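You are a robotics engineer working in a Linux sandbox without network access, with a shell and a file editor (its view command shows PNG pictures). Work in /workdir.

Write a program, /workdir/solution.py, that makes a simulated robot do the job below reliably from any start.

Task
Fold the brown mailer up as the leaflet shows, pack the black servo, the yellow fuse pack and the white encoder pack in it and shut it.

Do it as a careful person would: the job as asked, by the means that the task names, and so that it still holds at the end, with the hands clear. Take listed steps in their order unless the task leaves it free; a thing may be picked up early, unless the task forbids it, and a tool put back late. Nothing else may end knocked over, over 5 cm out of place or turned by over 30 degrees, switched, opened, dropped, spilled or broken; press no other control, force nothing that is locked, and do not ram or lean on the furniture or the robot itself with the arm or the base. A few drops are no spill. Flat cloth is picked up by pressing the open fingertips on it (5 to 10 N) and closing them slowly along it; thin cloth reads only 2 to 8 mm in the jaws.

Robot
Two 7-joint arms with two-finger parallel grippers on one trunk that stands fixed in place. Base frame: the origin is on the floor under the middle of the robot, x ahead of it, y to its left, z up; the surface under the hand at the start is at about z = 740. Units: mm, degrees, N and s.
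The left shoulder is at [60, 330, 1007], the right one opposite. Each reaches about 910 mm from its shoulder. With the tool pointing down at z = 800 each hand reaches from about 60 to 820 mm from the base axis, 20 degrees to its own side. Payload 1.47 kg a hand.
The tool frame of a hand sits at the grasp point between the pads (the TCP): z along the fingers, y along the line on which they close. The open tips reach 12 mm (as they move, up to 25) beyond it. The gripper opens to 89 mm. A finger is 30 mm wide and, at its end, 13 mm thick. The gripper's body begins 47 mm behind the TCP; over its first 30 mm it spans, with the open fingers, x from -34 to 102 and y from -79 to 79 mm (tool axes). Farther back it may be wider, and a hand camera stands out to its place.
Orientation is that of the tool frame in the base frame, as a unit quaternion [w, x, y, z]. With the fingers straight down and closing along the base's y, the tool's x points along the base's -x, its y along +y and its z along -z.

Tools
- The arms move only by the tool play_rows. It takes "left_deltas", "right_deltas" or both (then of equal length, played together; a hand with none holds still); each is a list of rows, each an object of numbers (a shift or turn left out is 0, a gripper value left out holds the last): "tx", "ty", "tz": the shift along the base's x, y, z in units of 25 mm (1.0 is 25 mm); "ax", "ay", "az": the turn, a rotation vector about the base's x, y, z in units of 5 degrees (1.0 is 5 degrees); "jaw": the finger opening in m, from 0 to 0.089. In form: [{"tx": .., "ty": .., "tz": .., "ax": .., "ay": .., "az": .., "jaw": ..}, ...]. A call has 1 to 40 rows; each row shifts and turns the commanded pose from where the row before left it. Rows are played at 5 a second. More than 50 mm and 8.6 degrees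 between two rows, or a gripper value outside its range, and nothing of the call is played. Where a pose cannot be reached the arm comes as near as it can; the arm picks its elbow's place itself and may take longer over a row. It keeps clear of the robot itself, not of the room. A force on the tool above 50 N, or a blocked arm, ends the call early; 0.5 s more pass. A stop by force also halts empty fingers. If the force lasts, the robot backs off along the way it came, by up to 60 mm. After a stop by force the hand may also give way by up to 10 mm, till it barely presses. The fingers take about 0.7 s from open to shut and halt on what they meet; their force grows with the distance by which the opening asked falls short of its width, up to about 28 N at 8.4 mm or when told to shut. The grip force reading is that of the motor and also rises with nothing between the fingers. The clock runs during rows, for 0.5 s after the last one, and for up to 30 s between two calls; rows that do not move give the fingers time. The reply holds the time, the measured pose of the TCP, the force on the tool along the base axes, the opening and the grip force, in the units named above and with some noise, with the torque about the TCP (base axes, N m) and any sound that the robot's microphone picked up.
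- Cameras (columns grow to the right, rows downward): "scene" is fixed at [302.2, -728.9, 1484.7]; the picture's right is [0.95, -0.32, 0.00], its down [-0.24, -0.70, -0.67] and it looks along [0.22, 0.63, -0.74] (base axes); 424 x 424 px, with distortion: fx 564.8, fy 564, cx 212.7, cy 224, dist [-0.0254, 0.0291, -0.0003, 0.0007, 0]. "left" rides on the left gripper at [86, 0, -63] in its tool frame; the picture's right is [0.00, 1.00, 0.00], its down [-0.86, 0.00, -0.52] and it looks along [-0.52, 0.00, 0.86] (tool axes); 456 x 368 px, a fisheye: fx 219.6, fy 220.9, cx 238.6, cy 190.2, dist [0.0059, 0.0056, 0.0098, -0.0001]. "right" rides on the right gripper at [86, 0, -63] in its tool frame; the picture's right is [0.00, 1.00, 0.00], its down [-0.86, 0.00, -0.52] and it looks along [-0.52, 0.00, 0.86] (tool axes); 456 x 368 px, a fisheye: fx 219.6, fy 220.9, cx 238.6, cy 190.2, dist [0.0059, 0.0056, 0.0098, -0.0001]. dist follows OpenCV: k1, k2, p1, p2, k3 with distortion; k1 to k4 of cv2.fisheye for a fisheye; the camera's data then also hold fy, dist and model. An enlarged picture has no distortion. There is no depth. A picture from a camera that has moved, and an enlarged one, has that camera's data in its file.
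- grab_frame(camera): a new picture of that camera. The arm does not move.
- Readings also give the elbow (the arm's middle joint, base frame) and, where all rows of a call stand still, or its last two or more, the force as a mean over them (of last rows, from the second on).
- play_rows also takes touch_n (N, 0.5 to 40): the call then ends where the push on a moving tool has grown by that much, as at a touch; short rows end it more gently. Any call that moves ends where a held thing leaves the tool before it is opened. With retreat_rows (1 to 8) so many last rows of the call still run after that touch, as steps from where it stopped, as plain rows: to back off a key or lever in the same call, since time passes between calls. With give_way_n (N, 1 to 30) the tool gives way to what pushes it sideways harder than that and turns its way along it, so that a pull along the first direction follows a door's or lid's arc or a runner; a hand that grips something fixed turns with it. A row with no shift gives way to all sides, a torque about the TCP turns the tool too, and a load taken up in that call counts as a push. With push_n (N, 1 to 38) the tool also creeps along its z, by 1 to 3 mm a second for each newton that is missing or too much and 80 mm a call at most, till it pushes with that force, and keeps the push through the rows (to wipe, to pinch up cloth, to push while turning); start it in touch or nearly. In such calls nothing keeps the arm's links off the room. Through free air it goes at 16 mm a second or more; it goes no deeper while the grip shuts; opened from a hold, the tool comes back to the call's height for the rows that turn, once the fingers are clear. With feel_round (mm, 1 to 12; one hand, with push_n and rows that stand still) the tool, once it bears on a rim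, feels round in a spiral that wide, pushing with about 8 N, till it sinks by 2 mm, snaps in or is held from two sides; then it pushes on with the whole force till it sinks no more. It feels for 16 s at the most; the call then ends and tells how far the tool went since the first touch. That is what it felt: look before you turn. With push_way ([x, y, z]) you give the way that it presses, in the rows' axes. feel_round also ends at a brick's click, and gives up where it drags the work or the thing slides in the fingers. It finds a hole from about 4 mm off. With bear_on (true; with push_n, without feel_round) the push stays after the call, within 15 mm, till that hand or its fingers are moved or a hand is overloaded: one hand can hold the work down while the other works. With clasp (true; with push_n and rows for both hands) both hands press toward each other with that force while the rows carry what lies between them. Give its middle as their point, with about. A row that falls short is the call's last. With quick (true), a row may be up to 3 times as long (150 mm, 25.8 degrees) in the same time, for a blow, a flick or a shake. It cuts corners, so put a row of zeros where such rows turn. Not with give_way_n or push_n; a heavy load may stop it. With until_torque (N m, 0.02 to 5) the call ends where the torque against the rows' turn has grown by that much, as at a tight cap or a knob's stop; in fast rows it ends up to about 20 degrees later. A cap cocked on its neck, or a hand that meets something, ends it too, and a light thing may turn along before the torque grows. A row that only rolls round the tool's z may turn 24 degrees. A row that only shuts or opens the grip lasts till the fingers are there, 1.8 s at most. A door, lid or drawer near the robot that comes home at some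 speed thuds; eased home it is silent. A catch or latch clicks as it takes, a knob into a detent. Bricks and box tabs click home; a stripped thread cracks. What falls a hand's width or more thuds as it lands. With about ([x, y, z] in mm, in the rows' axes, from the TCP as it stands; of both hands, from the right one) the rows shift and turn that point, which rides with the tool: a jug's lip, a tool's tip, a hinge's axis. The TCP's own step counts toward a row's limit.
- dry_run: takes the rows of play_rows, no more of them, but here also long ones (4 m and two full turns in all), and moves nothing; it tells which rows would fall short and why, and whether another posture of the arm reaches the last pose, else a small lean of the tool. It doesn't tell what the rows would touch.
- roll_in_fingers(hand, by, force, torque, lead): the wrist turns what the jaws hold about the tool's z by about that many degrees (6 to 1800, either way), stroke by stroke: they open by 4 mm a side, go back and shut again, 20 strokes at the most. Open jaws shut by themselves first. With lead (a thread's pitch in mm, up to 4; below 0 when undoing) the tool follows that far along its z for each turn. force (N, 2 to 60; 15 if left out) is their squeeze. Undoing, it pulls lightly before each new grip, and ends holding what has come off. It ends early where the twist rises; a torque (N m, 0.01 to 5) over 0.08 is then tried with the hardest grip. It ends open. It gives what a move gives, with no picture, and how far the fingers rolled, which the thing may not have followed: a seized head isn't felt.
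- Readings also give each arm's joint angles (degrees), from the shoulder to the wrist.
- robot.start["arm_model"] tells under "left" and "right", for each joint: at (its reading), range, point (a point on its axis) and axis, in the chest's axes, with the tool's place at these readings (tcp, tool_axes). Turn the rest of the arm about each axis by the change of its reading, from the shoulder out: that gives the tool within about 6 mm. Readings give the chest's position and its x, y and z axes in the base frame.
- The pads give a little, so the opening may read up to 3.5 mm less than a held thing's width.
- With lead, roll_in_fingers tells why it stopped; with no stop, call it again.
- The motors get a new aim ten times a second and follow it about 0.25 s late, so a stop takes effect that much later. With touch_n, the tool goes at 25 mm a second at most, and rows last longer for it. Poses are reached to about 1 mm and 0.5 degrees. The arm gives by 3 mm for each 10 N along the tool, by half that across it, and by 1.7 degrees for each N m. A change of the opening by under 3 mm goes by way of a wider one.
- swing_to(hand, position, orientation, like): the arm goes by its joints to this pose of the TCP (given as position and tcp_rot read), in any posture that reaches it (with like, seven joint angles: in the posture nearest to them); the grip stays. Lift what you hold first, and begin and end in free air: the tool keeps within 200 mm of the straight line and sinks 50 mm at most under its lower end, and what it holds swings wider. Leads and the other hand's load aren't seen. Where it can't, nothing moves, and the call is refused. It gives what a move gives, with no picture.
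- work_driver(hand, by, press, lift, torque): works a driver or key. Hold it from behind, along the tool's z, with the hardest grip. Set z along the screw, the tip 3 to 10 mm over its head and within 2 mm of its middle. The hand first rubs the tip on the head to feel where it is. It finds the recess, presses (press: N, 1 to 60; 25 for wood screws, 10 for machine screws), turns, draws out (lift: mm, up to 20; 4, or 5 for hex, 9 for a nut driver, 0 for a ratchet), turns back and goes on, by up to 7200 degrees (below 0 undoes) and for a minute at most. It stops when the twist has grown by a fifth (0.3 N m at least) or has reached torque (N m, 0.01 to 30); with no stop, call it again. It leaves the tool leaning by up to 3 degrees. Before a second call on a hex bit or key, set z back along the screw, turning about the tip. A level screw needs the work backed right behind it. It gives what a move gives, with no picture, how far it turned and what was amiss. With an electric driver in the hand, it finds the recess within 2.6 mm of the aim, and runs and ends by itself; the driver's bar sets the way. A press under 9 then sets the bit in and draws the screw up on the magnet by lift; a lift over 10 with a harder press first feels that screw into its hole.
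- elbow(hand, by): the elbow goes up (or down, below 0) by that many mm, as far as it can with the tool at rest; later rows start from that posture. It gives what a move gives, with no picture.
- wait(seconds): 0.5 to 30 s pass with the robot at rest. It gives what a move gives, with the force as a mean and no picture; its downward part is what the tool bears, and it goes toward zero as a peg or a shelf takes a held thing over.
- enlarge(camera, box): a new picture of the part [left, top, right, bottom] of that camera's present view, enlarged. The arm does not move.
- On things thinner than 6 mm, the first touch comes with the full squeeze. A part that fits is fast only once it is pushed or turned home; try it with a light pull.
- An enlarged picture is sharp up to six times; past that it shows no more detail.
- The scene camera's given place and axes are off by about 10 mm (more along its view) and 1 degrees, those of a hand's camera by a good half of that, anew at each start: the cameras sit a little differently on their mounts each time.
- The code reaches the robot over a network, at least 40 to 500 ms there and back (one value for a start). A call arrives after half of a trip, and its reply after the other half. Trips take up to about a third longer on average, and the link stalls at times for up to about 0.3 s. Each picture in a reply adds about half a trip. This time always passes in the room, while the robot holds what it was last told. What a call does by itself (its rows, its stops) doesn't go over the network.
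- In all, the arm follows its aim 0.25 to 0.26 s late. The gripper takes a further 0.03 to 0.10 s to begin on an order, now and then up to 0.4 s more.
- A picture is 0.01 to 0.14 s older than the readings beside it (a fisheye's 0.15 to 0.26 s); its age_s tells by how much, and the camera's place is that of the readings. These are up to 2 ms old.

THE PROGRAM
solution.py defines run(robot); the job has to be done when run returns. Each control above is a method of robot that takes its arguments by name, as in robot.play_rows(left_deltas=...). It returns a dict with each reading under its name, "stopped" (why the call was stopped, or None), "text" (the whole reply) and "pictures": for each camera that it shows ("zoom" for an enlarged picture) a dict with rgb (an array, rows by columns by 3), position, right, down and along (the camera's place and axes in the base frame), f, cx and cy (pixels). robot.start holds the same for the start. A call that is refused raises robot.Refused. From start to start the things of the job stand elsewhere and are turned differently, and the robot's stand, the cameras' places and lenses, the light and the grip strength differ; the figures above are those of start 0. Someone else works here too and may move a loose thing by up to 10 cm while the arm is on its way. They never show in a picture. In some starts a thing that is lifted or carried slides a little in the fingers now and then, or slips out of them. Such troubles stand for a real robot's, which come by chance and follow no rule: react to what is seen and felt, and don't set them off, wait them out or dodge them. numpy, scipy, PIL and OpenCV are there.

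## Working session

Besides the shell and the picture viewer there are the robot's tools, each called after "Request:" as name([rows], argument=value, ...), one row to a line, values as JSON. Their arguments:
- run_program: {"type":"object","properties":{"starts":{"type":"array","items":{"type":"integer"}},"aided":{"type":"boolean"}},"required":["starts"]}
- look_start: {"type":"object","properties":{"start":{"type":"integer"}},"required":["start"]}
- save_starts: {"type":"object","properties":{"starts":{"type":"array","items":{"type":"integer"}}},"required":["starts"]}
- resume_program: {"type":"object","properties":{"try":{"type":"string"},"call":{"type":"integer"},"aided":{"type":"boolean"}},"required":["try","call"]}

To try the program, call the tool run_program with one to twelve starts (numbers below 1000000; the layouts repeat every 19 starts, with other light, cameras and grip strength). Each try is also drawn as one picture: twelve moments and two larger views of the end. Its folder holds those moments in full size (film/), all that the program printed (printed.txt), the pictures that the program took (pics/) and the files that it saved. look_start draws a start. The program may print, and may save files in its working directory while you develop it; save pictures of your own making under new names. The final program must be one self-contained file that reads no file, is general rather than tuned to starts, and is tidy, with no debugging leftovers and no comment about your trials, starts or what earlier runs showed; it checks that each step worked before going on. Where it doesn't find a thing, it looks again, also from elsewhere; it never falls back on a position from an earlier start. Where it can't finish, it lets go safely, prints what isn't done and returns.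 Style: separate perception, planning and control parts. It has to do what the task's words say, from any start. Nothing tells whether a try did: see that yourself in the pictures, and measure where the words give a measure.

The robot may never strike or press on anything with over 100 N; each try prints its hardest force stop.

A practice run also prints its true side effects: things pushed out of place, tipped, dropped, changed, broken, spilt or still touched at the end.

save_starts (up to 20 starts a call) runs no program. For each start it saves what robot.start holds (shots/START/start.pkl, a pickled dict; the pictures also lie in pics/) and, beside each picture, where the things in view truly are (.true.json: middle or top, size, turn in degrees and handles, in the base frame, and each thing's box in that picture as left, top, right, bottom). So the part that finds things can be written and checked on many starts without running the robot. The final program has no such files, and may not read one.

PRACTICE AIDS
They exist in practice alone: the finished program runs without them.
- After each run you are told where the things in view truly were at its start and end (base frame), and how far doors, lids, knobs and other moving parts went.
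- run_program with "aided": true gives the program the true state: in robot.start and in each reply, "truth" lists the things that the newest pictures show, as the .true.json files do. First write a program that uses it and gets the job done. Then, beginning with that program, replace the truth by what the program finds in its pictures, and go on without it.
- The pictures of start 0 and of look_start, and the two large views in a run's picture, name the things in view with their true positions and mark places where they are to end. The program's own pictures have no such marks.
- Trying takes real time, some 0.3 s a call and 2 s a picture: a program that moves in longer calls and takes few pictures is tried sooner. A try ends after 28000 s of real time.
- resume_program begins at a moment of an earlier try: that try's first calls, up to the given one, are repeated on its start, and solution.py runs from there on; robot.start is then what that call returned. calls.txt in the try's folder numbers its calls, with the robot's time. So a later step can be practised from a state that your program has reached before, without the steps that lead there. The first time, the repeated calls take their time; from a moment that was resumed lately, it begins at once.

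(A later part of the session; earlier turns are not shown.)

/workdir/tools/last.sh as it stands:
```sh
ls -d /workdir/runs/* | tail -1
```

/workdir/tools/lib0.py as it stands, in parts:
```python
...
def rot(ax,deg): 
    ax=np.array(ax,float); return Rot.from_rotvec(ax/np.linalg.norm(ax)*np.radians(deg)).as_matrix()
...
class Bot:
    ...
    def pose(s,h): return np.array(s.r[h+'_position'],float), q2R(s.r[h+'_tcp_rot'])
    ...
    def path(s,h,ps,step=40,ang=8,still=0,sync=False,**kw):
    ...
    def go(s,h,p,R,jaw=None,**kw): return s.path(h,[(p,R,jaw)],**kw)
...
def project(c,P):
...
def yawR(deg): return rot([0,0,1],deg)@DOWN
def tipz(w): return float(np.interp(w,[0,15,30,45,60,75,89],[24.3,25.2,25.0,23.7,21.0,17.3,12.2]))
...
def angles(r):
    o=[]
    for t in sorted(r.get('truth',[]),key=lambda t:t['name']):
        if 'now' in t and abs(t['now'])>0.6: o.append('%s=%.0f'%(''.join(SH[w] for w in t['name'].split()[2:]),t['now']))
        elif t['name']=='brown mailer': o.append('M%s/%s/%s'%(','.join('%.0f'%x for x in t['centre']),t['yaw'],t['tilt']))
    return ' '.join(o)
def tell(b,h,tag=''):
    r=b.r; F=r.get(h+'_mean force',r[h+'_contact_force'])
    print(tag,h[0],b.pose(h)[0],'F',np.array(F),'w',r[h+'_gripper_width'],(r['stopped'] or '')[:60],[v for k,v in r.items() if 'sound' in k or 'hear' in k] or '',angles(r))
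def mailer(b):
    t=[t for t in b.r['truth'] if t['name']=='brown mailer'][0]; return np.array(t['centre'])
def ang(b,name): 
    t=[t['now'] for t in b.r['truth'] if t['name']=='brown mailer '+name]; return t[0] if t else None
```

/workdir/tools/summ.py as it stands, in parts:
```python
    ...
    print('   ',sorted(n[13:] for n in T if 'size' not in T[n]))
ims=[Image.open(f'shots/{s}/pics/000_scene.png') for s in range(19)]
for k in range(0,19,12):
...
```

Request:
run_program(starts=[9], aided=true)

```text
start 9: the program ran to its end; ended at 45 s after 20 calls; force stops 0; side effects: mailer is still touched; picture: runs/014_start9/film.png
truly, at the start (base frame, mm): brown mailer middle [539.0, -54.0, 741.0], turned -90.0 degrees; black servo middle [510.0, 264.0, 750.0], turned 41.0 degrees; brown mailer inside top [543.0, -54.0, 743.0], turned -90.0 degrees; yellow fuse pack middle [620.0, 228.0, 748.0], turned 67.0 degrees; white encoder pack middle [613.0, -462.0, 749.0], turned -114.0 degrees; brown mailer left front ear middle [452.0, 56.0, 741.0], turned to -0.0 degrees (shut 90.0, open 0.0); brown mailer left inner wall middle [538.0, 135.0, 741.0], turned to 0.0 degrees (shut 90.0, open 0.0); brown mailer left wall top middle [538.0, 101.0, 741.0], turned to 0.0 degrees (shut 90.0, open 0.0); brown mailer left outer wall middle [538.0, 66.0, 741.0], turned to -0.0 degrees (shut 90.0, open 0.0); brown mailer right front ear middle [453.0, -164.0, 741.0], turned to -0.0 degrees (shut 90.0, open 0.0); brown mailer right outer wall middle [539.0, -174.0, 741.0], turned to -0.0 degrees (shut 90.0, open 0.0); brown mailer right wall top middle [539.0, -209.0, 741.0], turned to 0.0 degrees (shut 90.0, open 0.0); brown mailer front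 wall middle [451.0, -54.0, 741.0], turned to 0.0 degrees (shut 90.0, open 0.0); brown mailer right inner wall middle [540.0, -243.0, 741.0], turned to 0.0 degrees (shut 90.0, open 0.0); brown mailer left back ear middle [625.0, 57.0, 741.0], turned to 0.0 degrees (shut 90.0, open 0.0); brown mailer right back ear middle [626.0, -163.0, 741.0], turned to 0.0 degrees (shut 90.0, open 0.0)
truly, at the end (base frame, mm): brown mailer middle [543.0, -54.0, 741.0], turned -89.0 degrees; black servo middle [510.0, 264.0, 750.0], turned 41.0 degrees; brown mailer inside top [547.0, -54.0, 743.0], turned -89.0 degrees; yellow fuse pack middle [620.0, 228.0, 748.0], turned 67.0 degrees; white encoder pack middle [613.0, -462.0, 749.0], turned -114.0 degrees; brown mailer front wall middle [455.0, -55.0, 742.0], turned to 0.8 degrees (shut 90.0, open 0.0); brown mailer back wall middle [631.0, -53.0, 741.0], turned to 0.0 degrees (shut 90.0, open 0.0); brown mailer right front ear middle [457.0, -165.0, 742.0], turned to -0.0 degrees (shut 90.0, open 0.0); brown mailer left outer wall middle [541.0, 66.0, 741.0], turned to 0.0 degrees (shut 90.0, open 0.0); brown mailer left back ear middle [628.0, 57.0, 742.0], turned to 0.0 degrees (shut 90.0, open 0.0); brown mailer left front ear middle [454.0, 55.0, 742.0], turned to 0.0 degrees (shut 90.0, open 0.0); brown mailer left wall top middle [540.0, 101.0, 741.0], turned to -0.0 degrees (shut 90.0, open 0.0); brown mailer right outer wall middle [544.0, -174.0, 741.0], turned to 0.0 degrees (shut 90.0, open 0.0); brown mailer right back ear middle [631.0, -163.0, 742.0], turned to 0.0 degrees (shut 90.0, open 0.0); brown mailer right wall top middle [545.0, -209.0, 741.0], turned to -0.0 degrees (shut 90.0, open 0.0); brown mailer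 left inner wall middle [540.0, 135.0, 741.0], turned to -0.0 degrees (shut 90.0, open 0.0)
truly, parts that move: brown mailer left front ear turns from 90 (shut) to 0 (open) degrees: -0 at the start, -0 to -0 on the way, 0 at the end; brown mailer left inner wall turns from 90 (shut) to 0 (open) degrees: 0 at the start, 0 to 0 on the way, -0 at the end; brown mailer left wall top turns from 90 (shut) to 0 (open) degrees: 0 at the start, 0 to 0 on the way, -0 at the end; brown mailer left outer wall turns from 90 (shut) to 0 (open) degrees: -0 at the start, -0 to -0 on the way, 0 at the end; brown mailer right front ear turns from 90 (shut) to 0 (open) degrees: -0 at the start, -0 to -0 on the way, -0 at the end; brown mailer right outer wall turns from 90 (shut) to 0 (open) degrees: -0 at the start, -0 to -0 on the way, 0 at the end; brown mailer right wall top turns from 90 (shut) to 0 (open) degrees: 0 at the start, 0 to 0 on the way, -0 at the end; brown mailer front wall turns from 90 (shut) to 0 (open) degrees: 0 at the start, 0 to 0.8 on the way, 0.8 at the end
 l [550.6 -31.3 766.1] F [-2.9  0.2 15.2] w 0.2   M539,-54,741/-90.0/0
tip [417.  -86.5 740.5]
in r [460.9 -86.1 758.4] F [-2.1  0.9  2.6] w 80.8   M540,-54,741/-90.0/0
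up r [464.4 -86.1 767.9] F [ 0.  -0.2  0.1] w 79.9   M543,-54,741/-89.0/0 fw=1
15 r [466.1 -85.8 773.7] F [ 0.1  0.  -0. ] w 79.9   M543,-54,741/-89.0/0 fw=1
20 r [467.6 -85.4 778.1] F [-0.1 -0.1  0. ] w 79.9   M543,-54,741/-89.0/0 fw=1
25 r [469.5 -85.4 783. ] F [-0.2  0.2  0. ] w 79.9   M543,-54,741/-89.0/0 fw=1
30 r [471.5 -86.  787.6] F [ 0.3 -0.1  0.2] w 79.9   M543,-54,741/-89.0/0 fw=1
35 r [474.8 -86.2 792.1] F [0.2 0.2 0.3] w 79.9   M543,-54,741/-89.0/0 fw=1
40 r [478.2 -86.2 796.1] F [0.  0.2 0.2] w 79.9   M543,-54,741/-89.0/0 fw=1
45 r [481.7 -86.  800. ] F [-0.1 -0.1 -0.1] w 79.9   M543,-54,741/-89.0/0 fw=1
rel r [448.9 -85.3 801.7] F [-0.4  0.2 -0.1] w 79.9   M543,-54,741/-89.0/0 fw=1
10s r [449.  -85.3 801.7] F [0.  0.  0.1] w 79.9   M543,-54,741/-89.0/0 fw=1
```

```bash
cd /workdir; cat >> tools/lib0.py <<'E'
def mfine(b):
    T0={t['name']:np.array(t.get('pivot',t.get('centre',t.get('top')))) for t in b.robot.start['truth'] if 'mailer' in t['name']}
    d=[np.array(t.get('pivot',t.get('centre',t.get('top'))))-T0[t['name']] for t in b.r['truth'] if t['name'] in T0]
    return np.mean(d,0)[:2]
def both(b,tag='',off=np.zeros(3)):
    r=b.r; print(tag,'R',b.pose('right')[0]+off,np.array(r.get('right_mean force',r['right_contact_force'])),r['right_gripper_width'],'L',b.pose('left')[0],np.array(r.get('left_mean force',r['left_contact_force'])),mfine(b),angles(r))
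E
cat > tmp/e.py <<'E'
def run(robot):
    b=Bot(robot)
    b.go('right',[440,-200,900],yawR(-135),80)
    b.go('right',[440,-130,900],yawR(-269.7),80)
    robot.grab_frame(camera='right')
    b.go('left',[600,50,900],yawR(100),0)
    RL=rot([1,0,0],-35)@yawR(180)
    P=np.array([550,-45,760.])
    b.go('left',P-RL[:,2]*24,RL,0)
    b.go('left',P-[0,0,22]-RL[:,2]*24,RL,step=3,touch_n=3)
    b.go('left',b.pose('left')[0]-[7,-2,14],RL,still=2); both(b)
    R=rot([0,1,0],-3.5)@yawR(-269.7); w=80
    off=R@np.array([0,w/2,tipz(w)])
    m=mailer(b); xe=m[0]-119; y=m[1]-32
    b.go('right',np.array([xe-3,y,747])-off,R,w)
    b.go('right',np.array([xe-3,y,735])-off,R,step=2,touch_n=2)
    t=b.pose('right')[0]+off; print('tip',t)
    t[0]=xe-1; t[2]-=0.2
    for k in range(12):
        t[0]+=1.2
        b.go('right',t-off,R,still=2); both(b,'%.1f'%t[0],off)
        if b.r['right_mean force'][0]<-5.5: break
    for k in range(14):
        t[0]+=0.4; t[2]+=1
        b.go('right',t-off,R,still=2); both(b,'%.1f %.1f'%(t[0],t[2]),off)
E
cat tools/lib0.py tmp/e.py > solution.py
```

```text
(no output)
```

Request:
run_program(starts=[9], aided=true)

```text
start 9: the program ran to its end; ended at 52 s after 35 calls; force stops 0; side effects: mailer is still touched; picture: runs/015_start9/film.png
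truly, at the start (base frame, mm): brown mailer middle [539.0, -54.0, 741.0], turned -90.0 degrees; black servo middle [510.0, 264.0, 750.0], turned 41.0 degrees; brown mailer inside top [543.0, -54.0, 743.0], turned -90.0 degrees; yellow fuse pack middle [620.0, 228.0, 748.0], turned 67.0 degrees; white encoder pack middle [613.0, -462.0, 749.0], turned -114.0 degrees; brown mailer left front ear middle [452.0, 56.0, 741.0], turned to -0.0 degrees (shut 90.0, open 0.0); brown mailer left inner wall middle [538.0, 135.0, 741.0], turned to 0.0 degrees (shut 90.0, open 0.0); brown mailer left wall top middle [538.0, 101.0, 741.0], turned to 0.0 degrees (shut 90.0, open 0.0); brown mailer left outer wall middle [538.0, 66.0, 741.0], turned to -0.0 degrees (shut 90.0, open 0.0); brown mailer right front ear middle [453.0, -164.0, 741.0], turned to -0.0 degrees (shut 90.0, open 0.0); brown mailer right outer wall middle [539.0, -174.0, 741.0], turned to -0.0 degrees (shut 90.0, open 0.0); brown mailer right wall top middle [539.0, -209.0, 741.0], turned to 0.0 degrees (shut 90.0, open 0.0); brown mailer front wall middle [451.0, -54.0, 741.0], turned to 0.0 degrees (shut 90.0, open 0.0); brown mailer right inner wall middle [540.0, -243.0, 741.0], turned to 0.0 degrees (shut 90.0, open 0.0); brown mailer left back ear middle [625.0, 57.0, 741.0], turned to 0.0 degrees (shut 90.0, open 0.0); brown mailer right back ear middle [626.0, -163.0, 741.0], turned to 0.0 degrees (shut 90.0, open 0.0)
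truly, at the end (base frame, mm): brown mailer middle [542.0, -53.0, 741.0], turned -89.0 degrees; black servo middle [510.0, 264.0, 750.0], turned 41.0 degrees; brown mailer inside top [546.0, -53.0, 743.0], turned -89.0 degrees; yellow fuse pack middle [620.0, 228.0, 748.0], turned 67.0 degrees; white encoder pack middle [613.0, -462.0, 749.0], turned -114.0 degrees; brown mailer front wall middle [455.0, -55.0, 741.0], turned to 0.0 degrees (shut 90.0, open 0.0); brown mailer back wall middle [630.0, -52.0, 741.0], turned to 0.0 degrees (shut 90.0, open 0.0); brown mailer right front ear middle [458.0, -165.0, 742.0], turned to 0.0 degrees (shut 90.0, open 0.0); brown mailer left outer wall middle [540.0, 67.0, 742.0], turned to 0.0 degrees (shut 90.0, open 0.0); brown mailer right outer wall middle [544.0, -173.0, 741.0], turned to 0.0 degrees (shut 90.0, open 0.0); brown mailer left back ear middle [627.0, 58.0, 742.0], turned to 0.0 degrees (shut 90.0, open 0.0); brown mailer left front ear middle [454.0, 55.0, 742.0], turned to 0.0 degrees (shut 90.0, open 0.0); brown mailer left wall top middle [539.0, 101.0, 742.0], turned to -0.0 degrees (shut 90.0, open 0.0); brown mailer right wall top middle [545.0, -208.0, 742.0], turned to -0.0 degrees (shut 90.0, open 0.0); brown mailer right back ear middle [631.0, -162.0, 742.0], turned to 0.0 degrees (shut 90.0, open 0.0); brown mailer lid middle [717.0, -50.0, 742.0], turned to -0.0 degrees (shut 90.0, open 0.0)
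truly, parts that move: brown mailer left front ear turns from 90 (shut) to 0 (open) degrees: -0 at the start, -0 to -0 on the way, 0 at the end; brown mailer left inner wall turns from 90 (shut) to 0 (open) degrees: 0 at the start, 0 to 0 on the way, -0 at the end; brown mailer left wall top turns from 90 (shut) to 0 (open) degrees: 0 at the start, 0 to 0 on the way, -0 at the end; brown mailer left outer wall turns from 90 (shut) to 0 (open) degrees: -0 at the start, -0 to -0 on the way, 0 at the end; brown mailer right front ear turns from 90 (shut) to 0 (open) degrees: -0 at the start, -0 to -0 on the way, 0 at the end; brown mailer right outer wall turns from 90 (shut) to 0 (open) degrees: -0 at the start, -0 to -0 on the way, 0 at the end; brown mailer right wall top turns from 90 (shut) to 0 (open) degrees: 0 at the start, 0 to 0 on the way, -0 at the end; brown mailer front wall turns from 90 (shut) to 0 (open) degrees: 0 at the start, 0 to 0.1 on the way, 0 at the end
.3] [ 0.4 -0.3  2.9] [ 1.4 -0.3] M540,-54,741/-90.0/0
427.4 R [425.6 -85.9 742.1] [-3.5  0.1  5.1] 81.3 L [551.  -31.5 767.3] [ 0.9 -0.3  2.7] [ 1.5 -0.3] M540,-54,741/-89.0/0
428.6 R [427.2 -86.2 742.4] [-2.7  0.5  3.6] 80.7 L [551.1 -31.5 767.3] [ 1.  -0.4  3.3] [ 1.5 -0.3] M540,-54,741/-89.0/0
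429.8 R [427.9 -86.1 741.9] [-3.5 -0.9  5.8] 81.1 L [551.1 -31.4 767.3] [ 0.9 -0.6  2.6] [ 1.5 -0.3] M540,-54,741/-89.0/0
431.0 R [429.  -86.3 742.3] [-3.6 -0.2  5.8] 81.1 L [551.1 -31.4 767.3] [ 1.2 -0.4  2.7] [ 1.5 -0.3] M540,-54,741/-89.0/0
432.2 R [429.8 -86.4 742. ] [-3.6  0.2  5.9] 81.1 L [551.1 -31.3 767.3] [0.7 0.  2.9] [ 1.9 -0.3] M541,-54,741/-89.0/0
433.4 R [431.4 -86.3 741.9] [-4.3  0.1  6.2] 81.8 L [551.  -31.1 767.2] [0.8 0.3 3.1] [3.  0.3] M542,-53,741/-89.0/0
433.8 741.7 R [432.8 -86.5 742.7] [-2.1  0.1  3.6] 80.0 L [551.1 -31.1 767.2] [1.1 0.5 3.2] [3.4 0.3] M542,-53,741/-89.0/0
434.2 742.7 R [433.7 -86.5 743. ] [-0.8 -0.2  1.6] 80.0 L [551.1 -31.1 767.2] [1.2 0.2 2.8] [3.4 0.3] M542,-53,741/-89.0/0
434.6 743.7 R [433.6 -86.4 743.2] [ 0.2 -0.   0.6] 80.0 L [551.1 -31.1 767.2] [0.8 0.1 3.1] [3.4 0.3] M542,-53,741/-89.0/0
435.0 744.7 R [434.5 -86.6 744.3] [ 0.2 -0.3  0.3] 80.0 L [551.1 -31.1 767.2] [1.  0.5 3.6] [3.4 0.3] M542,-53,741/-89.0/0
435.4 745.7 R [435.4 -86.4 745.9] [ 0.3  0.2 -0.3] 80.0 L [551.1 -31.1 767.2] [0.8 0.3 3.4] [3.4 0.3] M542,-53,741/-89.0/0
435.8 746.7 R [435.3 -86.5 746.7] [-0.   0.   0.3] 80.0 L [551.1 -31.1 767.2] [1.  0.4 3.1] [3.4 0.3] M542,-53,741/-89.0/0
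436.2 747.7 R [436.2 -86.3 747.7] [ 0.6 -0.1  0.1] 80.0 L [551.1 -31.1 767.2] [0.8 0.3 3.2] [3.4 0.3] M542,-53,741/-89.0/0
436.6 748.7 R [436.2 -86.5 748.7] [-0.4 -0.1  0.1] 80.0 L [551.1 -31.1 767.2] [1.  0.4 3.1] [3.4 0.3] M542,-53,741/-89.0/0
437.0 749.7 R [436.  -86.2 749.7] [ 0.2  0.  -0. ] 80.0 L [551.1 -31.1 767.2] [1.  0.4 3.5] [3.4 0.3] M542,-53,741/-89.0/0
437.4 750.7 R [437.  -86.2 750.6] [-0.1 -0.1 -0.1] 80.0 L [551.1 -31.1 767.2] [0.7 0.4 2.9] [3.4 0.3] M542,-53,741/-89.0/0
437.8 751.7 R [437.1 -86.2 751.9] [ 0.1  0.2 -0.1] 80.0 L [551.1 -31.1 767.2] [0.8 0.3 3.3] [3.4 0.3] M542,-53,741/-89.0/0
438.2 752.7 R [437.9 -86.  752.6] [ 0.1 -0.   0.2] 80.0 L [551.1 -31.1 767.2] [0.7 0.4 3. ] [3.4 0.3] M542,-53,741/-89.0/0
438.6 753.7 R [437.9 -86.1 753.7] [ 0.2 -0.3 -0.2] 80.0 L [551.  -31.1 767.2] [1.  0.2 3.4] [3.4 0.3] M542,-53,741/-89.0/0
439.0 754.7 R [437.9 -86.2 754.8] [-0.2  0.1 -0.2] 80.0 L [551.  -31.2 767.2] [0.7 0.2 3.3] [3.4 0.3] M542,-53,741/-89.0/0
```

```bash
cd /workdir; head -10 $(sh tools/last.sh)/printed.txt | cut -c1-250
```

```text
!! left off 14 []
 R [ 440.2 -130.8  899.1] [0.  0.1 0.1] 80.1 L [550.5 -31.4 766. ] [ 2.6 -0.6 14.8] [ 0.5 -0.3] M539,-54,741/-90.0/0
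tip [417.9 -86.  740.9]
420.2 R [420.  -86.  740.9] [ 0.   0.  -0.2] 80.1 L [550.9 -31.5 767.3] [-0.   0.2  2.6] [ 0.8 -0.3] M540,-54,741/-90.0/0
421.4 R [420.7 -85.7 741.1] [-0.5  0.1  0. ] 80.1 L [550.9 -31.5 767.3] [-0.1  0.1  2.7] [ 0.8 -0.3] M540,-54,741/-90.0/0
422.6 R [421.8 -86.4 740.7] [-1.1  0.6  1.8] 80.5 L [551.  -31.6 767.3] [0.4 0.2 2.5] [ 1.2 -0.4] M540,-54,741/-90.0/0
423.8 R [423.1 -86.2 742. ] [-2.2 -0.4  4. ] 80.7 L [551.  -31.5 767.3] [ 0.8 -0.4  2.5] [ 1.3 -0.3] M540,-54,741/-90.0/0
425.0 R [423.3 -86.1 741.8] [-3.2 -0.6  5. ] 81.0 L [551.  -31.5 767.3] [ 0.6 -0.   2.8] [ 1.3 -0.3] M540,-54,741/-90.0/0
426.2 R [424.3 -86.  742.3] [-2.9 -0.3  4.3] 81.1 L [551.  -31.5 767.3] [ 0.4 -0.3  2.9] [ 1.4 -0.3] M540,-54,741/-90.0/0
427.4 R [425.6 -85.9 742.1] [-3.5  0.1  5.1] 81.3 L [551.  -31.5 767.3] [ 0.9 -0.3  2.7] [ 1.5 -0.3] M540,-54,741/-89.0/0
```

```bash
cd /workdir; cat > tmp/e.py <<'E'
def run(robot):
    b=Bot(robot)
    b.go('right',[440,-200,900],yawR(-135),80)
    b.go('right',[440,-130,900],yawR(-269.7),80)
    robot.grab_frame(camera='right')
    b.go('left',[600,50,900],yawR(100),0)
    RL=rot([1,0,0],-35)@yawR(180)
    P=np.array([556,-45,760.])
    b.go('left',P-RL[:,2]*24,RL,0)
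    b.go('left',P-[0,0,22]-RL[:,2]*24,RL,step=3,touch_n=3)
    b.r=robot.play_rows(left_deltas=[{}]*8,push_n=16,push_way=[0,0,-1],bear_on=True); both(b)
    R=rot([0,1,0],-3.0)@yawR(-269.7); w=80
    def O(w):
        off=R@np.array([0,w/2,tipz(w)])
        return off if off[0]<0 else R@np.array([0,-w/2,tipz(w)])
    off=O(w)
    m=mailer(b); xe=m[0]-119; y=m[1]-32
    b.go('right',np.array([xe-3,y,747])-off,R,w)
    b.go('right',np.array([xe-3,y,735])-off,R,step=2,touch_n=2)
    t=b.pose('right')[0]+off; print('tip',t)
    t[2]-=1.2
    t[0]=xe+3
    b.go('right',t-off,R,step=1.5); both(b,'in',off)
    hx=t[0]+62
    def arc(a,r=63): a=np.radians(a); return np.array([hx-r*np.cos(a),y,t[2]+r*np.sin(a)])
    b.path('right',[(arc(a,62-min(a,8)*0.15)-off,R) for a in range(2,11,2)],still=2); both(b,'up',off)
    for a in range(15,46,5):
        b.go('right',arc(a,61)-off,R,step=3,still=2); both(b,a,off)
    b.go('right',arc(45)-off+[-30,0,0],R,still=3); tell(b,'right','rel')
    b.r=robot.wait(seconds=10); tell(b,'right','10s')
    if ang(b,'front wall')<8: return
    off=O(10); 
    b.go('right',np.array([hx-80,y,790])-off,R,10,still=3)
    hx=mailer(b)[0]-56
    for A in (70,90,110,130,150):
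        a0=ang(b,'front wall')
        b.go('right',np.array([hx-90,y,743+max(0,63*np.sin(np.radians(a0))-15)])-off,R)
        def pt(a,r=50): a=np.radians(a); return np.array([hx-r*np.cos(a)-1.5*np.sin(a),y,741.4+r*np.sin(a)-1.5*np.cos(a)])
        lead=np.array([10+7,0,0])
        b.path('right',[(pt(a)-off-lead-([8,0,0] if a<75 else 0*lead),R) for a in np.linspace(max(a0,40),A,8)],step=5,still=4); tell(b,'right',A)
        b.path('right',[(pt(a,75)-off-lead-[8,0,0],R) for a in np.linspace(A,45,6)],step=10,still=2); tell(b,'right','rel')
        b.r=robot.wait(seconds=3); tell(b,'right','3s')
        b.r=robot.wait(seconds=15); tell(b,'right','18s')
E
cat tools/lib0.py tmp/e.py > solution.py
```

```text
(no output)
```

Request:
run_program(starts=[9], aided=true)

```text
start 9: the program ran to its end; ended at 46 s after 20 calls; force stops 0; side effects: mailer is still touched; picture: runs/016_start9/film.png
truly, at the start (base frame, mm): brown mailer middle [539.0, -54.0, 741.0], turned -90.0 degrees; black servo middle [510.0, 264.0, 750.0], turned 41.0 degrees; brown mailer inside top [543.0, -54.0, 743.0], turned -90.0 degrees; yellow fuse pack middle [620.0, 228.0, 748.0], turned 67.0 degrees; white encoder pack middle [613.0, -462.0, 749.0], turned -114.0 degrees; brown mailer left front ear middle [452.0, 56.0, 741.0], turned to -0.0 degrees (shut 90.0, open 0.0); brown mailer left inner wall middle [538.0, 135.0, 741.0], turned to 0.0 degrees (shut 90.0, open 0.0); brown mailer left wall top middle [538.0, 101.0, 741.0], turned to 0.0 degrees (shut 90.0, open 0.0); brown mailer left outer wall middle [538.0, 66.0, 741.0], turned to -0.0 degrees (shut 90.0, open 0.0); brown mailer right front ear middle [453.0, -164.0, 741.0], turned to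 -0.0 degrees (shut 90.0, open 0.0); brown mailer right outer wall middle [539.0, -174.0, 741.0], turned to -0.0 degrees (shut 90.0, open 0.0); brown mailer right wall top middle [539.0, -209.0, 741.0], turned to 0.0 degrees (shut 90.0, open 0.0); brown mailer front wall middle [451.0, -54.0, 741.0], turned to 0.0 degrees (shut 90.0, open 0.0); brown mailer right inner wall middle [540.0, -243.0, 741.0], turned to 0.0 degrees (shut 90.0, open 0.0); brown mailer left back ear middle [625.0, 57.0, 741.0], turned to 0.0 degrees (shut 90.0, open 0.0); brown mailer right back ear middle [626.0, -163.0, 741.0], turned to 0.0 degrees (shut 90.0, open 0.0)
truly, at the end (base frame, mm): brown mailer middle [542.0, -55.0, 741.0], turned -89.0 degrees; black servo middle [510.0, 264.0, 750.0], turned 41.0 degrees; brown mailer inside top [546.0, -55.0, 743.0], turned -89.0 degrees; yellow fuse pack middle [620.0, 228.0, 748.0], turned 67.0 degrees; white encoder pack middle [613.0, -462.0, 749.0], turned -114.0 degrees; brown mailer front wall middle [454.0, -56.0, 742.0], turned to 0.3 degrees (shut 90.0, open 0.0); brown mailer back wall middle [630.0, -54.0, 742.0], turned to 0.0 degrees (shut 90.0, open 0.0); brown mailer right front ear middle [456.0, -166.0, 742.0], turned to -0.0 degrees (shut 90.0, open 0.0); brown mailer left outer wall middle [541.0, 65.0, 741.0], turned to 0.0 degrees (shut 90.0, open 0.0); brown mailer left back ear middle [628.0, 56.0, 742.0], turned to 0.0 degrees (shut 90.0, open 0.0); brown mailer left wall top middle [540.0, 100.0, 742.0], turned to -0.0 degrees (shut 90.0, open 0.0); brown mailer left front ear middle [454.0, 54.0, 742.0], turned to 0.0 degrees (shut 90.0, open 0.0); brown mailer right outer wall middle [543.0, -175.0, 741.0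], turned to 0.0 degrees (shut 90.0, open 0.0); brown mailer right back ear middle [630.0, -164.0, 742.0], turned to 0.0 degrees (shut 90.0, open 0.0); brown mailer lid middle [716.0, -53.0, 742.0], turned to -0.0 degrees (shut 90.0, open 0.0); brown mailer right wall top middle [544.0, -210.0, 742.0], turned to -0.0 degrees (shut 90.0, open 0.0)
truly, parts that move: brown mailer left front ear turns from 90 (shut) to 0 (open) degrees: -0 at the start, -0 to -0 on the way, 0 at the end; brown mailer left inner wall turns from 90 (shut) to 0 (open) degrees: 0 at the start, 0 to 0 on the way, -0 at the end; brown mailer left wall top turns from 90 (shut) to 0 (open) degrees: 0 at the start, 0 to 0 on the way, -0 at the end; brown mailer left outer wall turns from 90 (shut) to 0 (open) degrees: -0 at the start, -0 to -0 on the way, 0 at the end; brown mailer right front ear turns from 90 (shut) to 0 (open) degrees: -0 at the start, -0 to -0 on the way, -0 at the end; brown mailer right outer wall turns from 90 (shut) to 0 (open) degrees: -0 at the start, -0 to -0 on the way, 0 at the end; brown mailer right wall top turns from 90 (shut) to 0 (open) degrees: 0 at the start, 0 to 0 on the way, -0 at the end; brown mailer front wall turns from 90 (shut) to 0 (open) degrees: 0 at the start, 0 to 0.4 on the way, 0.3 at the end
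 R [ 440.  -130.9  899.8] [ 0.   0.1 -0.1] 79.9 L [557.4 -31.7 766.1] [-4.7  3.1 13.9] [ 1.  -0.6] M540,-54,741/-90.0/0
tip [418.4 -86.5 740.8]
in R [421.7 -86.5 739.9] [-2.9  0.1  2.6] 80.6 L [557.9 -31.9 766.2] [-5.   2.5 15.6] [ 1.5 -0.9] M540,-55,741/-90.0/0
up R [425.6 -86.5 749.8] [-0.1 -0.2  0.1] 79.9 L [559.  -32.3 766. ] [-2.1  1.9 15.4] [ 3.  -1.4] M542,-55,741/-89.0/0
15 R [426.8 -85.9 755.2] [ 0.1  0.  -0. ] 79.9 L [559.  -32.4 766. ] [-2.9  2.4 16.3] [ 3.  -1.4] M542,-55,741/-89.0/0
20 R [428.  -85.6 760.1] [-0.1 -0.1  0. ] 79.9 L [559.  -32.4 766. ] [-2.8  2.6 16.3] [ 3.1 -1.4] M542,-55,741/-89.0/0
25 R [430.2 -86.1 764.8] [-0.3 -0.  -0.1] 79.9 L [559.1 -32.4 766. ] [-2.8  2.9 16.3] [ 3.1 -1.4] M542,-55,741/-89.0/0
30 R [433.3 -85.8 770. ] [ 0.  -0.2  0.1] 79.9 L [559.1 -32.4 766. ] [-2.5  2.3 16.1] [ 3.1 -1.4] M542,-55,741/-89.0/0
35 R [435.9 -86.1 774.1] [-0.2 -0.1  0.1] 79.9 L [559.1 -32.4 766. ] [-2.5  2.7 16.2] [ 3.1 -1.4] M542,-55,741/-89.0/0
40 R [438.7 -86.  778.3] [0.1 0.  0.2] 79.9 L [559.1 -32.5 766. ] [-2.4  2.4 16.1] [ 3.1 -1.4] M542,-55,741/-89.0/0
45 R [442.5 -86.2 782.4] [-0.2 -0.1  0.2] 79.9 L [559.1 -32.5 766. ] [-2.5  2.5 15.7] [ 3.1 -1.4] M542,-55,741/-89.0/0
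rel r [449.8 -85.6 800.5] F [-0.2 -0.2  0.2] w 79.9   M542,-55,741/-89.0/0
10s r [449.9 -85.5 800.5] F [-0. -0. -0.] w 79.9   M542,-55,741/-89.0/0
```

```bash
cd /workdir; cat >> tools/lib0.py <<'E'
def bear(b,h,n,side=(0,0)):
    sh=np.zeros(2)
    for k in range(4):
        rows=[dict(tx=sh[0]/75,ty=sh[1]/75)]*3+[{}]*(6 if k==0 else 3)
        b.r=b.robot.play_rows(**{h+'_deltas':rows},push_n=n,push_way=[0,0,-1],bear_on=True)
        F=np.array(b.r[h+'_mean force']); e=F[:2]-side
        print('   bear',sh,F,b.pose(h)[0])
        if np.linalg.norm(e)<1.5: break
        sh=e*0.5
    b.cmd[h]=b.pose(h)
E
python3 - <<'E'
s=open('tmp/e.py').read()
s=s.replace("b.r=robot.play_rows(left_deltas=[{}]*8,push_n=16,push_way=[0,0,-1],bear_on=True)","bear(b,'left',18,(1.5,0))")
open('tmp/e.py','w').write(s)
E
cat tools/lib0.py tmp/e.py > solution.py
```

```text
(no output)
```

Request:
run_program(starts=[9], aided=true)

```text
start 9: the program ran to its end; ended at 51 s after 22 calls; force stops 0; side effects: mailer is still touched; picture: runs/017_start9/film.png
truly, at the start (base frame, mm): brown mailer middle [539.0, -54.0, 741.0], turned -90.0 degrees; black servo middle [510.0, 264.0, 750.0], turned 41.0 degrees; brown mailer inside top [543.0, -54.0, 743.0], turned -90.0 degrees; yellow fuse pack middle [620.0, 228.0, 748.0], turned 67.0 degrees; white encoder pack middle [613.0, -462.0, 749.0], turned -114.0 degrees; brown mailer left front ear middle [452.0, 56.0, 741.0], turned to -0.0 degrees (shut 90.0, open 0.0); brown mailer left inner wall middle [538.0, 135.0, 741.0], turned to 0.0 degrees (shut 90.0, open 0.0); brown mailer left wall top middle [538.0, 101.0, 741.0], turned to 0.0 degrees (shut 90.0, open 0.0); brown mailer left outer wall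 middle [538.0, 66.0, 741.0], turned to -0.0 degrees (shut 90.0, open 0.0); brown mailer right front ear middle [453.0, -164.0, 741.0], turned to -0.0 degrees (shut 90.0, open 0.0); brown mailer right outer wall middle [539.0, -174.0, 741.0], turned to -0.0 degrees (shut 90.0, open 0.0); brown mailer right wall top middle [539.0, -209.0, 741.0], turned to 0.0 degrees (shut 90.0, open 0.0); brown mailer front wall middle [451.0, -54.0, 741.0], turned to 0.0 degrees (shut 90.0, open 0.0); brown mailer right inner wall middle [540.0, -243.0, 741.0], turned to 0.0 degrees (shut 90.0, open 0.0); brown mailer left back ear middle [625.0, 57.0, 741.0], turned to 0.0 degrees (shut 90.0, open 0.0); brown mailer right back ear middle [626.0, -163.0, 741.0], turned to 0.0 degrees (shut 90.0, open 0.0)
truly, at the end (base frame, mm): brown mailer middle [540.0, -55.0, 741.0], turned -90.0 degrees; black servo middle [510.0, 264.0, 750.0], turned 41.0 degrees; brown mailer inside top [544.0, -55.0, 743.0], turned -90.0 degrees; yellow fuse pack middle [620.0, 228.0, 748.0], turned 67.0 degrees; white encoder pack middle [613.0, -462.0, 749.0], turned -114.0 degrees; brown mailer front wall middle [453.0, -55.0, 741.0], turned to 0.0 degrees (shut 90.0, open 0.0); brown mailer back wall middle [629.0, -54.0, 741.0], turned to 0.0 degrees (shut 90.0, open 0.0); brown mailer right front ear middle [454.0, -165.0, 742.0], turned to 0.0 degrees (shut 90.0, open 0.0); brown mailer left outer wall middle [540.0, 65.0, 741.0], turned to 0.0 degrees (shut 90.0, open 0.0); brown mailer left back ear middle [626.0, 56.0, 742.0], turned to 0.0 degrees (shut 90.0, open 0.0); brown mailer left wall top middle [539.0, 100.0, 742.0], turned to -0.0 degrees (shut 90.0, open 0.0); brown mailer left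 front ear middle [453.0, 55.0, 742.0], turned to 0.0 degrees (shut 90.0, open 0.0); brown mailer right outer wall middle [541.0, -175.0, 741.0], turned to 0.0 degrees (shut 90.0, open 0.0); brown mailer right back ear middle [628.0, -164.0, 742.0], turned to 0.0 degrees (shut 90.0, open 0.0); brown mailer lid middle [715.0, -53.0, 742.0], turned to -0.0 degrees (shut 90.0, open 0.0); brown mailer right wall top middle [541.0, -209.0, 742.0], turned to -0.0 degrees (shut 90.0, open 0.0)
truly, parts that move: brown mailer left front ear turns from 90 (shut) to 0 (open) degrees: -0 at the start, -0 to -0 on the way, 0 at the end; brown mailer left inner wall turns from 90 (shut) to 0 (open) degrees: 0 at the start, 0 to 0 on the way, -0 at the end; brown mailer left wall top turns from 90 (shut) to 0 (open) degrees: 0 at the start, 0 to 0 on the way, -0 at the end; brown mailer left outer wall turns from 90 (shut) to 0 (open) degrees: -0 at the start, -0 to -0 on the way, 0 at the end; brown mailer right front ear turns from 90 (shut) to 0 (open) degrees: -0 at the start, -0 to -0 on the way, 0 at the end; brown mailer right outer wall turns from 90 (shut) to 0 (open) degrees: -0 at the start, -0 to -0 on the way, 0 at the end; brown mailer right wall top turns from 90 (shut) to 0 (open) degrees: 0 at the start, 0 to 0 on the way, -0 at the end; brown mailer front wall turns from 90 (shut) to 0 (open) degrees: 0 at the start, 0 to 11.3 on the way, 0 at the end
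   bear [0. 0.] [-5.1  3.3 15.7] [557.4 -31.7 765.8]
   bear [-3.3  1.7] [-0.1  0.3 17.1] [557.3 -31.7 765.8]
   bear [-0.8  0.1] [ 0.6  0.6 17.9] [557.2 -31.6 765.8]
 R [ 439.8 -130.7  899.6] [-0.1  0.1 -0.1] 79.9 L [557.2 -31.6 765.8] [ 0.6  0.6 17.9] [ 1.1 -0.6] M540,-54,741/-90.0/0
tip [417.7 -85.8 740.5]
in R [421.5 -86.5 739.6] [-3.5 -1.9  2.1] 81.4 L [557.3 -31.7 765.8] [ 0.8 -0.1 18.3] [ 1.1 -0.7] M540,-54,741/-90.0/0
up R [422.7 -86.9 747. ] [-5.9  0.5 -1. ] 80.8 L [557.6 -31.8 765.8] [ 1.   0.  18.1] [ 1.5 -0.9] M540,-55,741/-90.0/0 fw=6
15 R [423.6 -86.9 752. ] [-5.8 -0.4 -1.8] 80.8 L [557.6 -31.8 765.8] [ 1.4  0.1 17.7] [ 1.7 -0.9] M540,-55,741/-90.0/0 fw=11
20 R [428.2 -86.2 760.1] [ 0.  -0.2  0.1] 80.0 L [557.7 -31.8 765.8] [ 1.1  0.2 17.7] [ 1.5 -0.9] M540,-55,741/-90.0/0
25 R [431.2 -86.7 764.3] [-0.1 -0.1  0.2] 80.0 L [557.7 -31.8 765.8] [ 1.   0.1 17.9] [ 1.5 -0.9] M540,-55,741/-90.0/0
30 R [434.  -85.9 769.6] [-0.  -0.2  0. ] 80.0 L [557.6 -31.8 765.8] [ 1.3  0.2 18. ] [ 1.5 -0.9] M540,-55,741/-90.0/0
35 R [436.4 -86.2 774.6] [-0.1 -0.3 -0.1] 80.0 L [557.6 -31.8 765.8] [ 0.9  0.1 18. ] [ 1.5 -0.9] M540,-55,741/-90.0/0
40 R [439.3 -86.6 778.3] [ 0.2 -0.2 -0.1] 80.0 L [557.6 -31.8 765.8] [ 0.9  0.4 17.9] [ 1.5 -0.9] M540,-55,741/-90.0/0
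45 R [443.  -86.9 782.5] [-0.4 -0.2 -0.1] 80.0 L [557.6 -31.8 765.8] [ 1.1  0.2 17.8] [ 1.5 -0.9] M540,-55,741/-90.0/0
rel r [450.8 -86.  801. ] F [-0.3  0.2  0.1] w 80.0   M540,-55,741/-90.0/0
10s r [450.9 -86.  800.9] F [ 0.  -0.   0.1] w 80.0   M540,-55,741/-90.0/0
```

```bash
cd /workdir; cat > tools/rect.py <<'E'
import sys; sys.path.insert(0,'/workdir/tools')
from lib0 import *
import cv2
from PIL import Image
def loadpic(path):
    c=json.load(open(path.replace('.png','.json'))); c['rgb']=np.array(Image.open(path).convert('RGB')); return c
def rect(c,x0,x1,y0,y1,s=1.0,z=740.):
    xs=np.arange(x1,x0,-1/s); ys=np.arange(y1,y0,-1/s)
    Y,X=np.meshgrid(ys,xs); P=np.stack([X,Y,np.full_like(X,z)],-1).reshape(-1,3)
    uv=project(c,P).reshape(*X.shape,2).astype(np.float32)
    return cv2.remap(c['rgb'],uv[...,0],uv[...,1],cv2.INTER_LINEAR)
E
cat > tmp/g.py <<'E'
import sys; sys.path.insert(0,'tools')
from rect import *
ims=[]
for s in range(19):
    c=loadpic(f'shots/{s}/pics/000_scene.png')
    im=rect(c,100,1100,-600,600,0.33)
    for x in range(200,1100,100):
        cv2.line(im,(0,int((1100-x)*.33)),(12,int((1100-x)*.33)),(255,255,0)); cv2.putText(im,str(x),(14,int((1100-x)*.33)+4),0,0.35,(255,255,0))
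    cv2.putText(im,str(s),(350,20),0,0.7,(0,255,255),2)
    ims.append(im)
ims.append(ims[0]*0)
cv2.imwrite('tmp/a.png',np.vstack([np.hstack(ims[i:i+5]) for i in range(0,20,5)])[...,::-1])
E
python3 tmp/g.py
```

```text
(no output)
```

View /workdir/tmp/a.png

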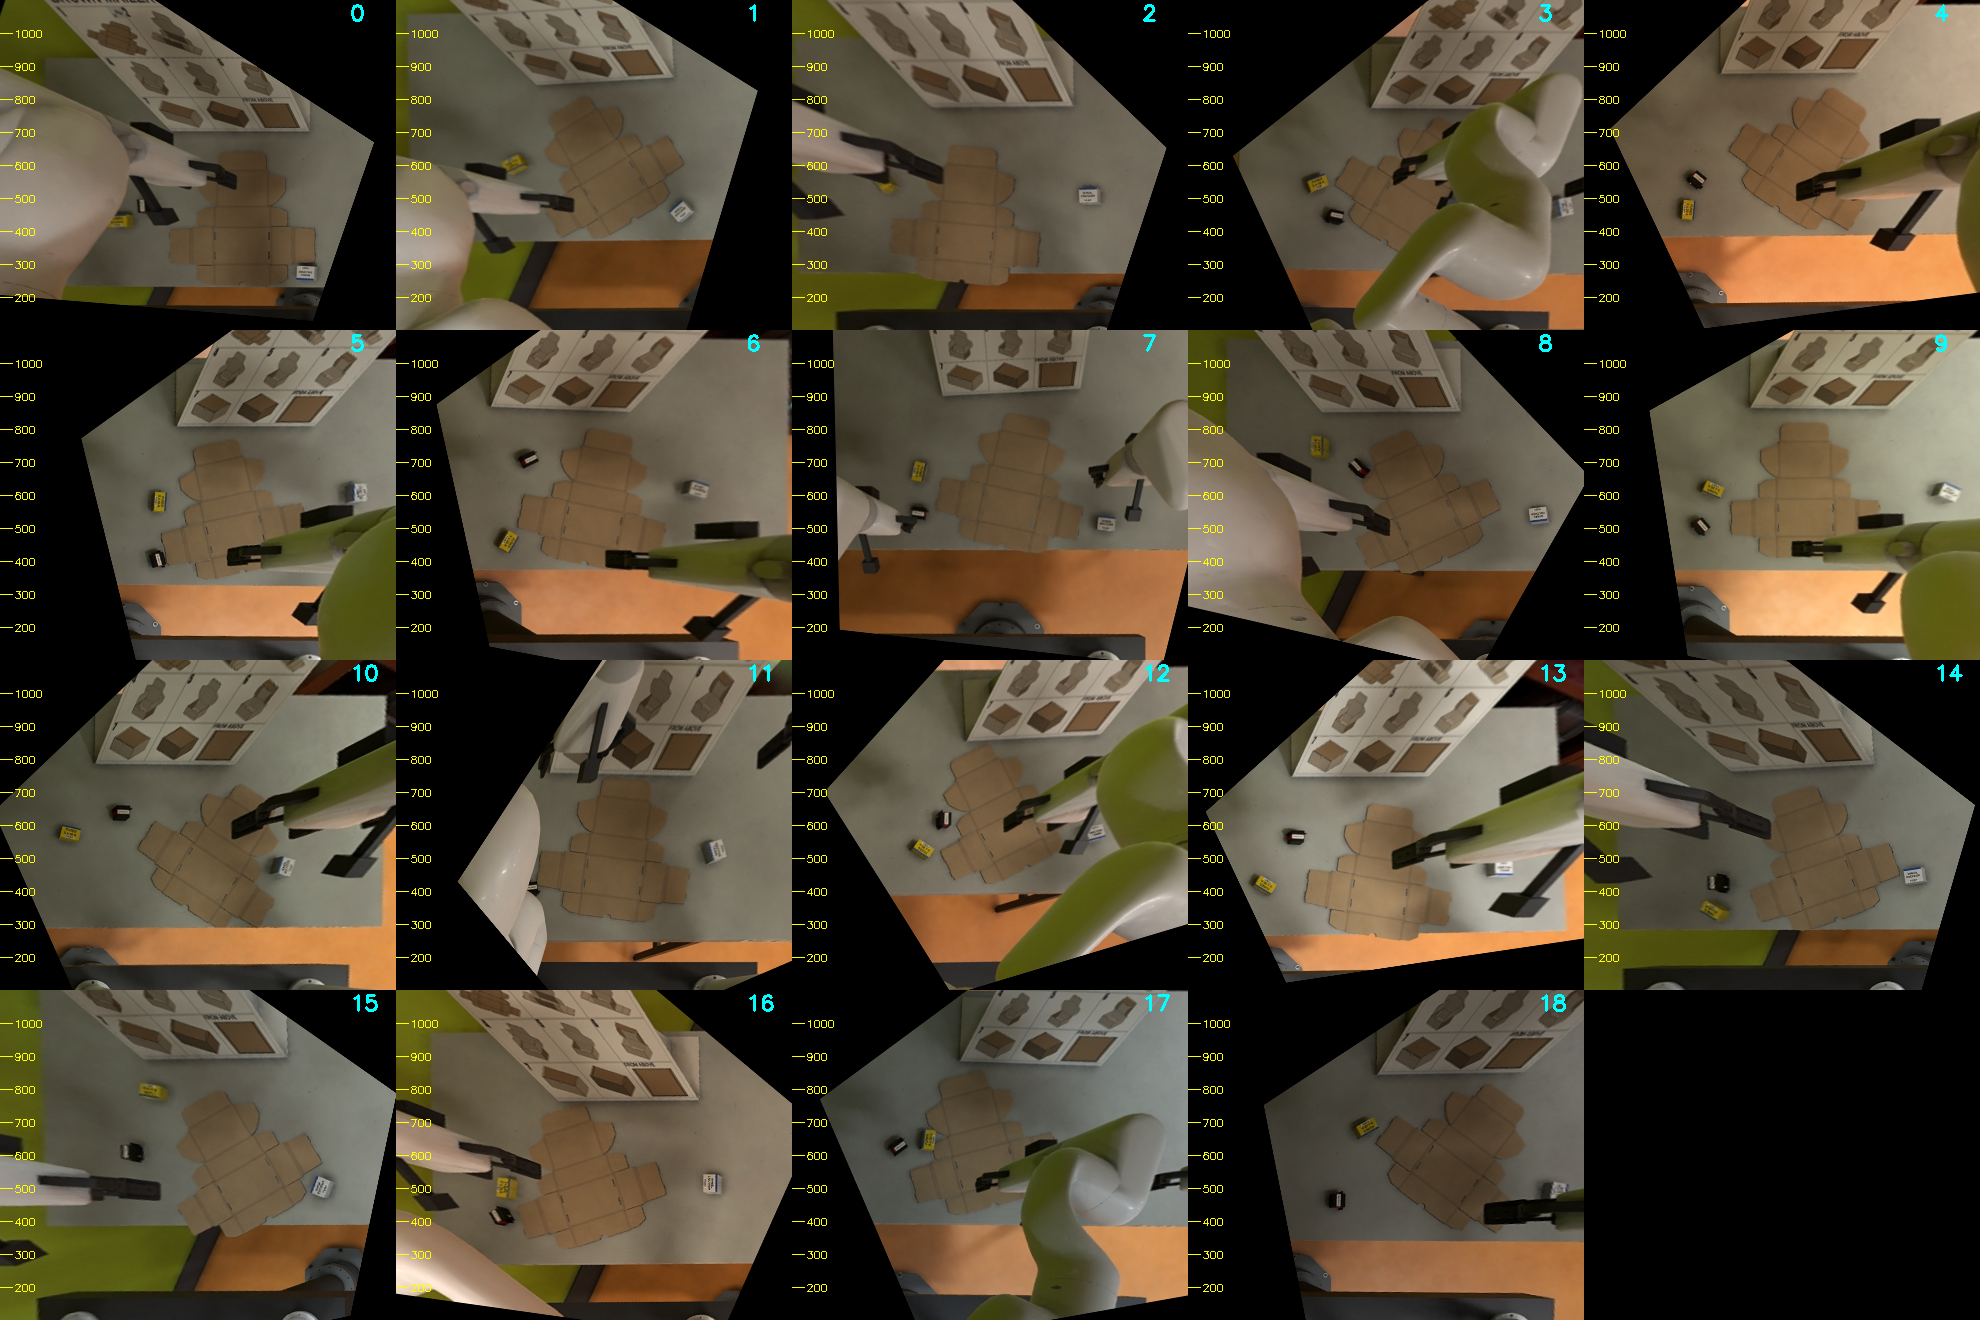

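```bash
cd /workdir; cat > tmp/e.py <<'E'
def run(robot):
    b=Bot(robot)
    b.go('right',[480,-340,900],yawR(-135),0)
    def probe(tag,R,w,o,P):
        off=R@np.array(o)
        b.go('right',np.array([*P,775])-off,R,w,still=2)
        b.go('right',np.array([*P,752])-off,R)
        b.go('right',np.array([*P,730])-off,R,step=3,touch_n=2)
        b.r=robot.play_rows(right_deltas=[{}]*8,push_n=3,push_way=[0,0,-1])
        p,Rm=b.pose('right'); d=Rm.T@[0,0,-1]
        print(tag,'dir',np.round(d,3).tolist(),'h %.2f'%(p[2]-740),'corner z %.2f'%((p+Rm@o)[2]-740),b.r['right_mean force'],b.r['right_gripper_width'])
        b.cmd['right']=(p,R)
        b.go('right',p+[0,0,25],R)
    for t in (0,10,20,35,50,65):
        probe('outer %d'%t,rot([1,0,0],t)@yawR(-180),0,[0,6.5*(t>0),24.3],(480,-340))
    for t in (10,20,35,50,65):
        probe('side %d'%t,rot([1,0,0],t)@yawR(-90),0,[-15,0,24.3],(480,-340))
    b.go('right',[400,-340,850],yawR(-90),80)
    for t in (0.0,8,16,30,45):
        R=rot([0,1,0],-t)@yawR(-90); s=np.sign((R@[0,1,0])[0])
        probe('inner %d'%t,R,80,[0,s*40,tipz(80)],(385,-340))
E
cat tools/lib0.py tmp/e.py > solution.py
```

```text
(no output)
```

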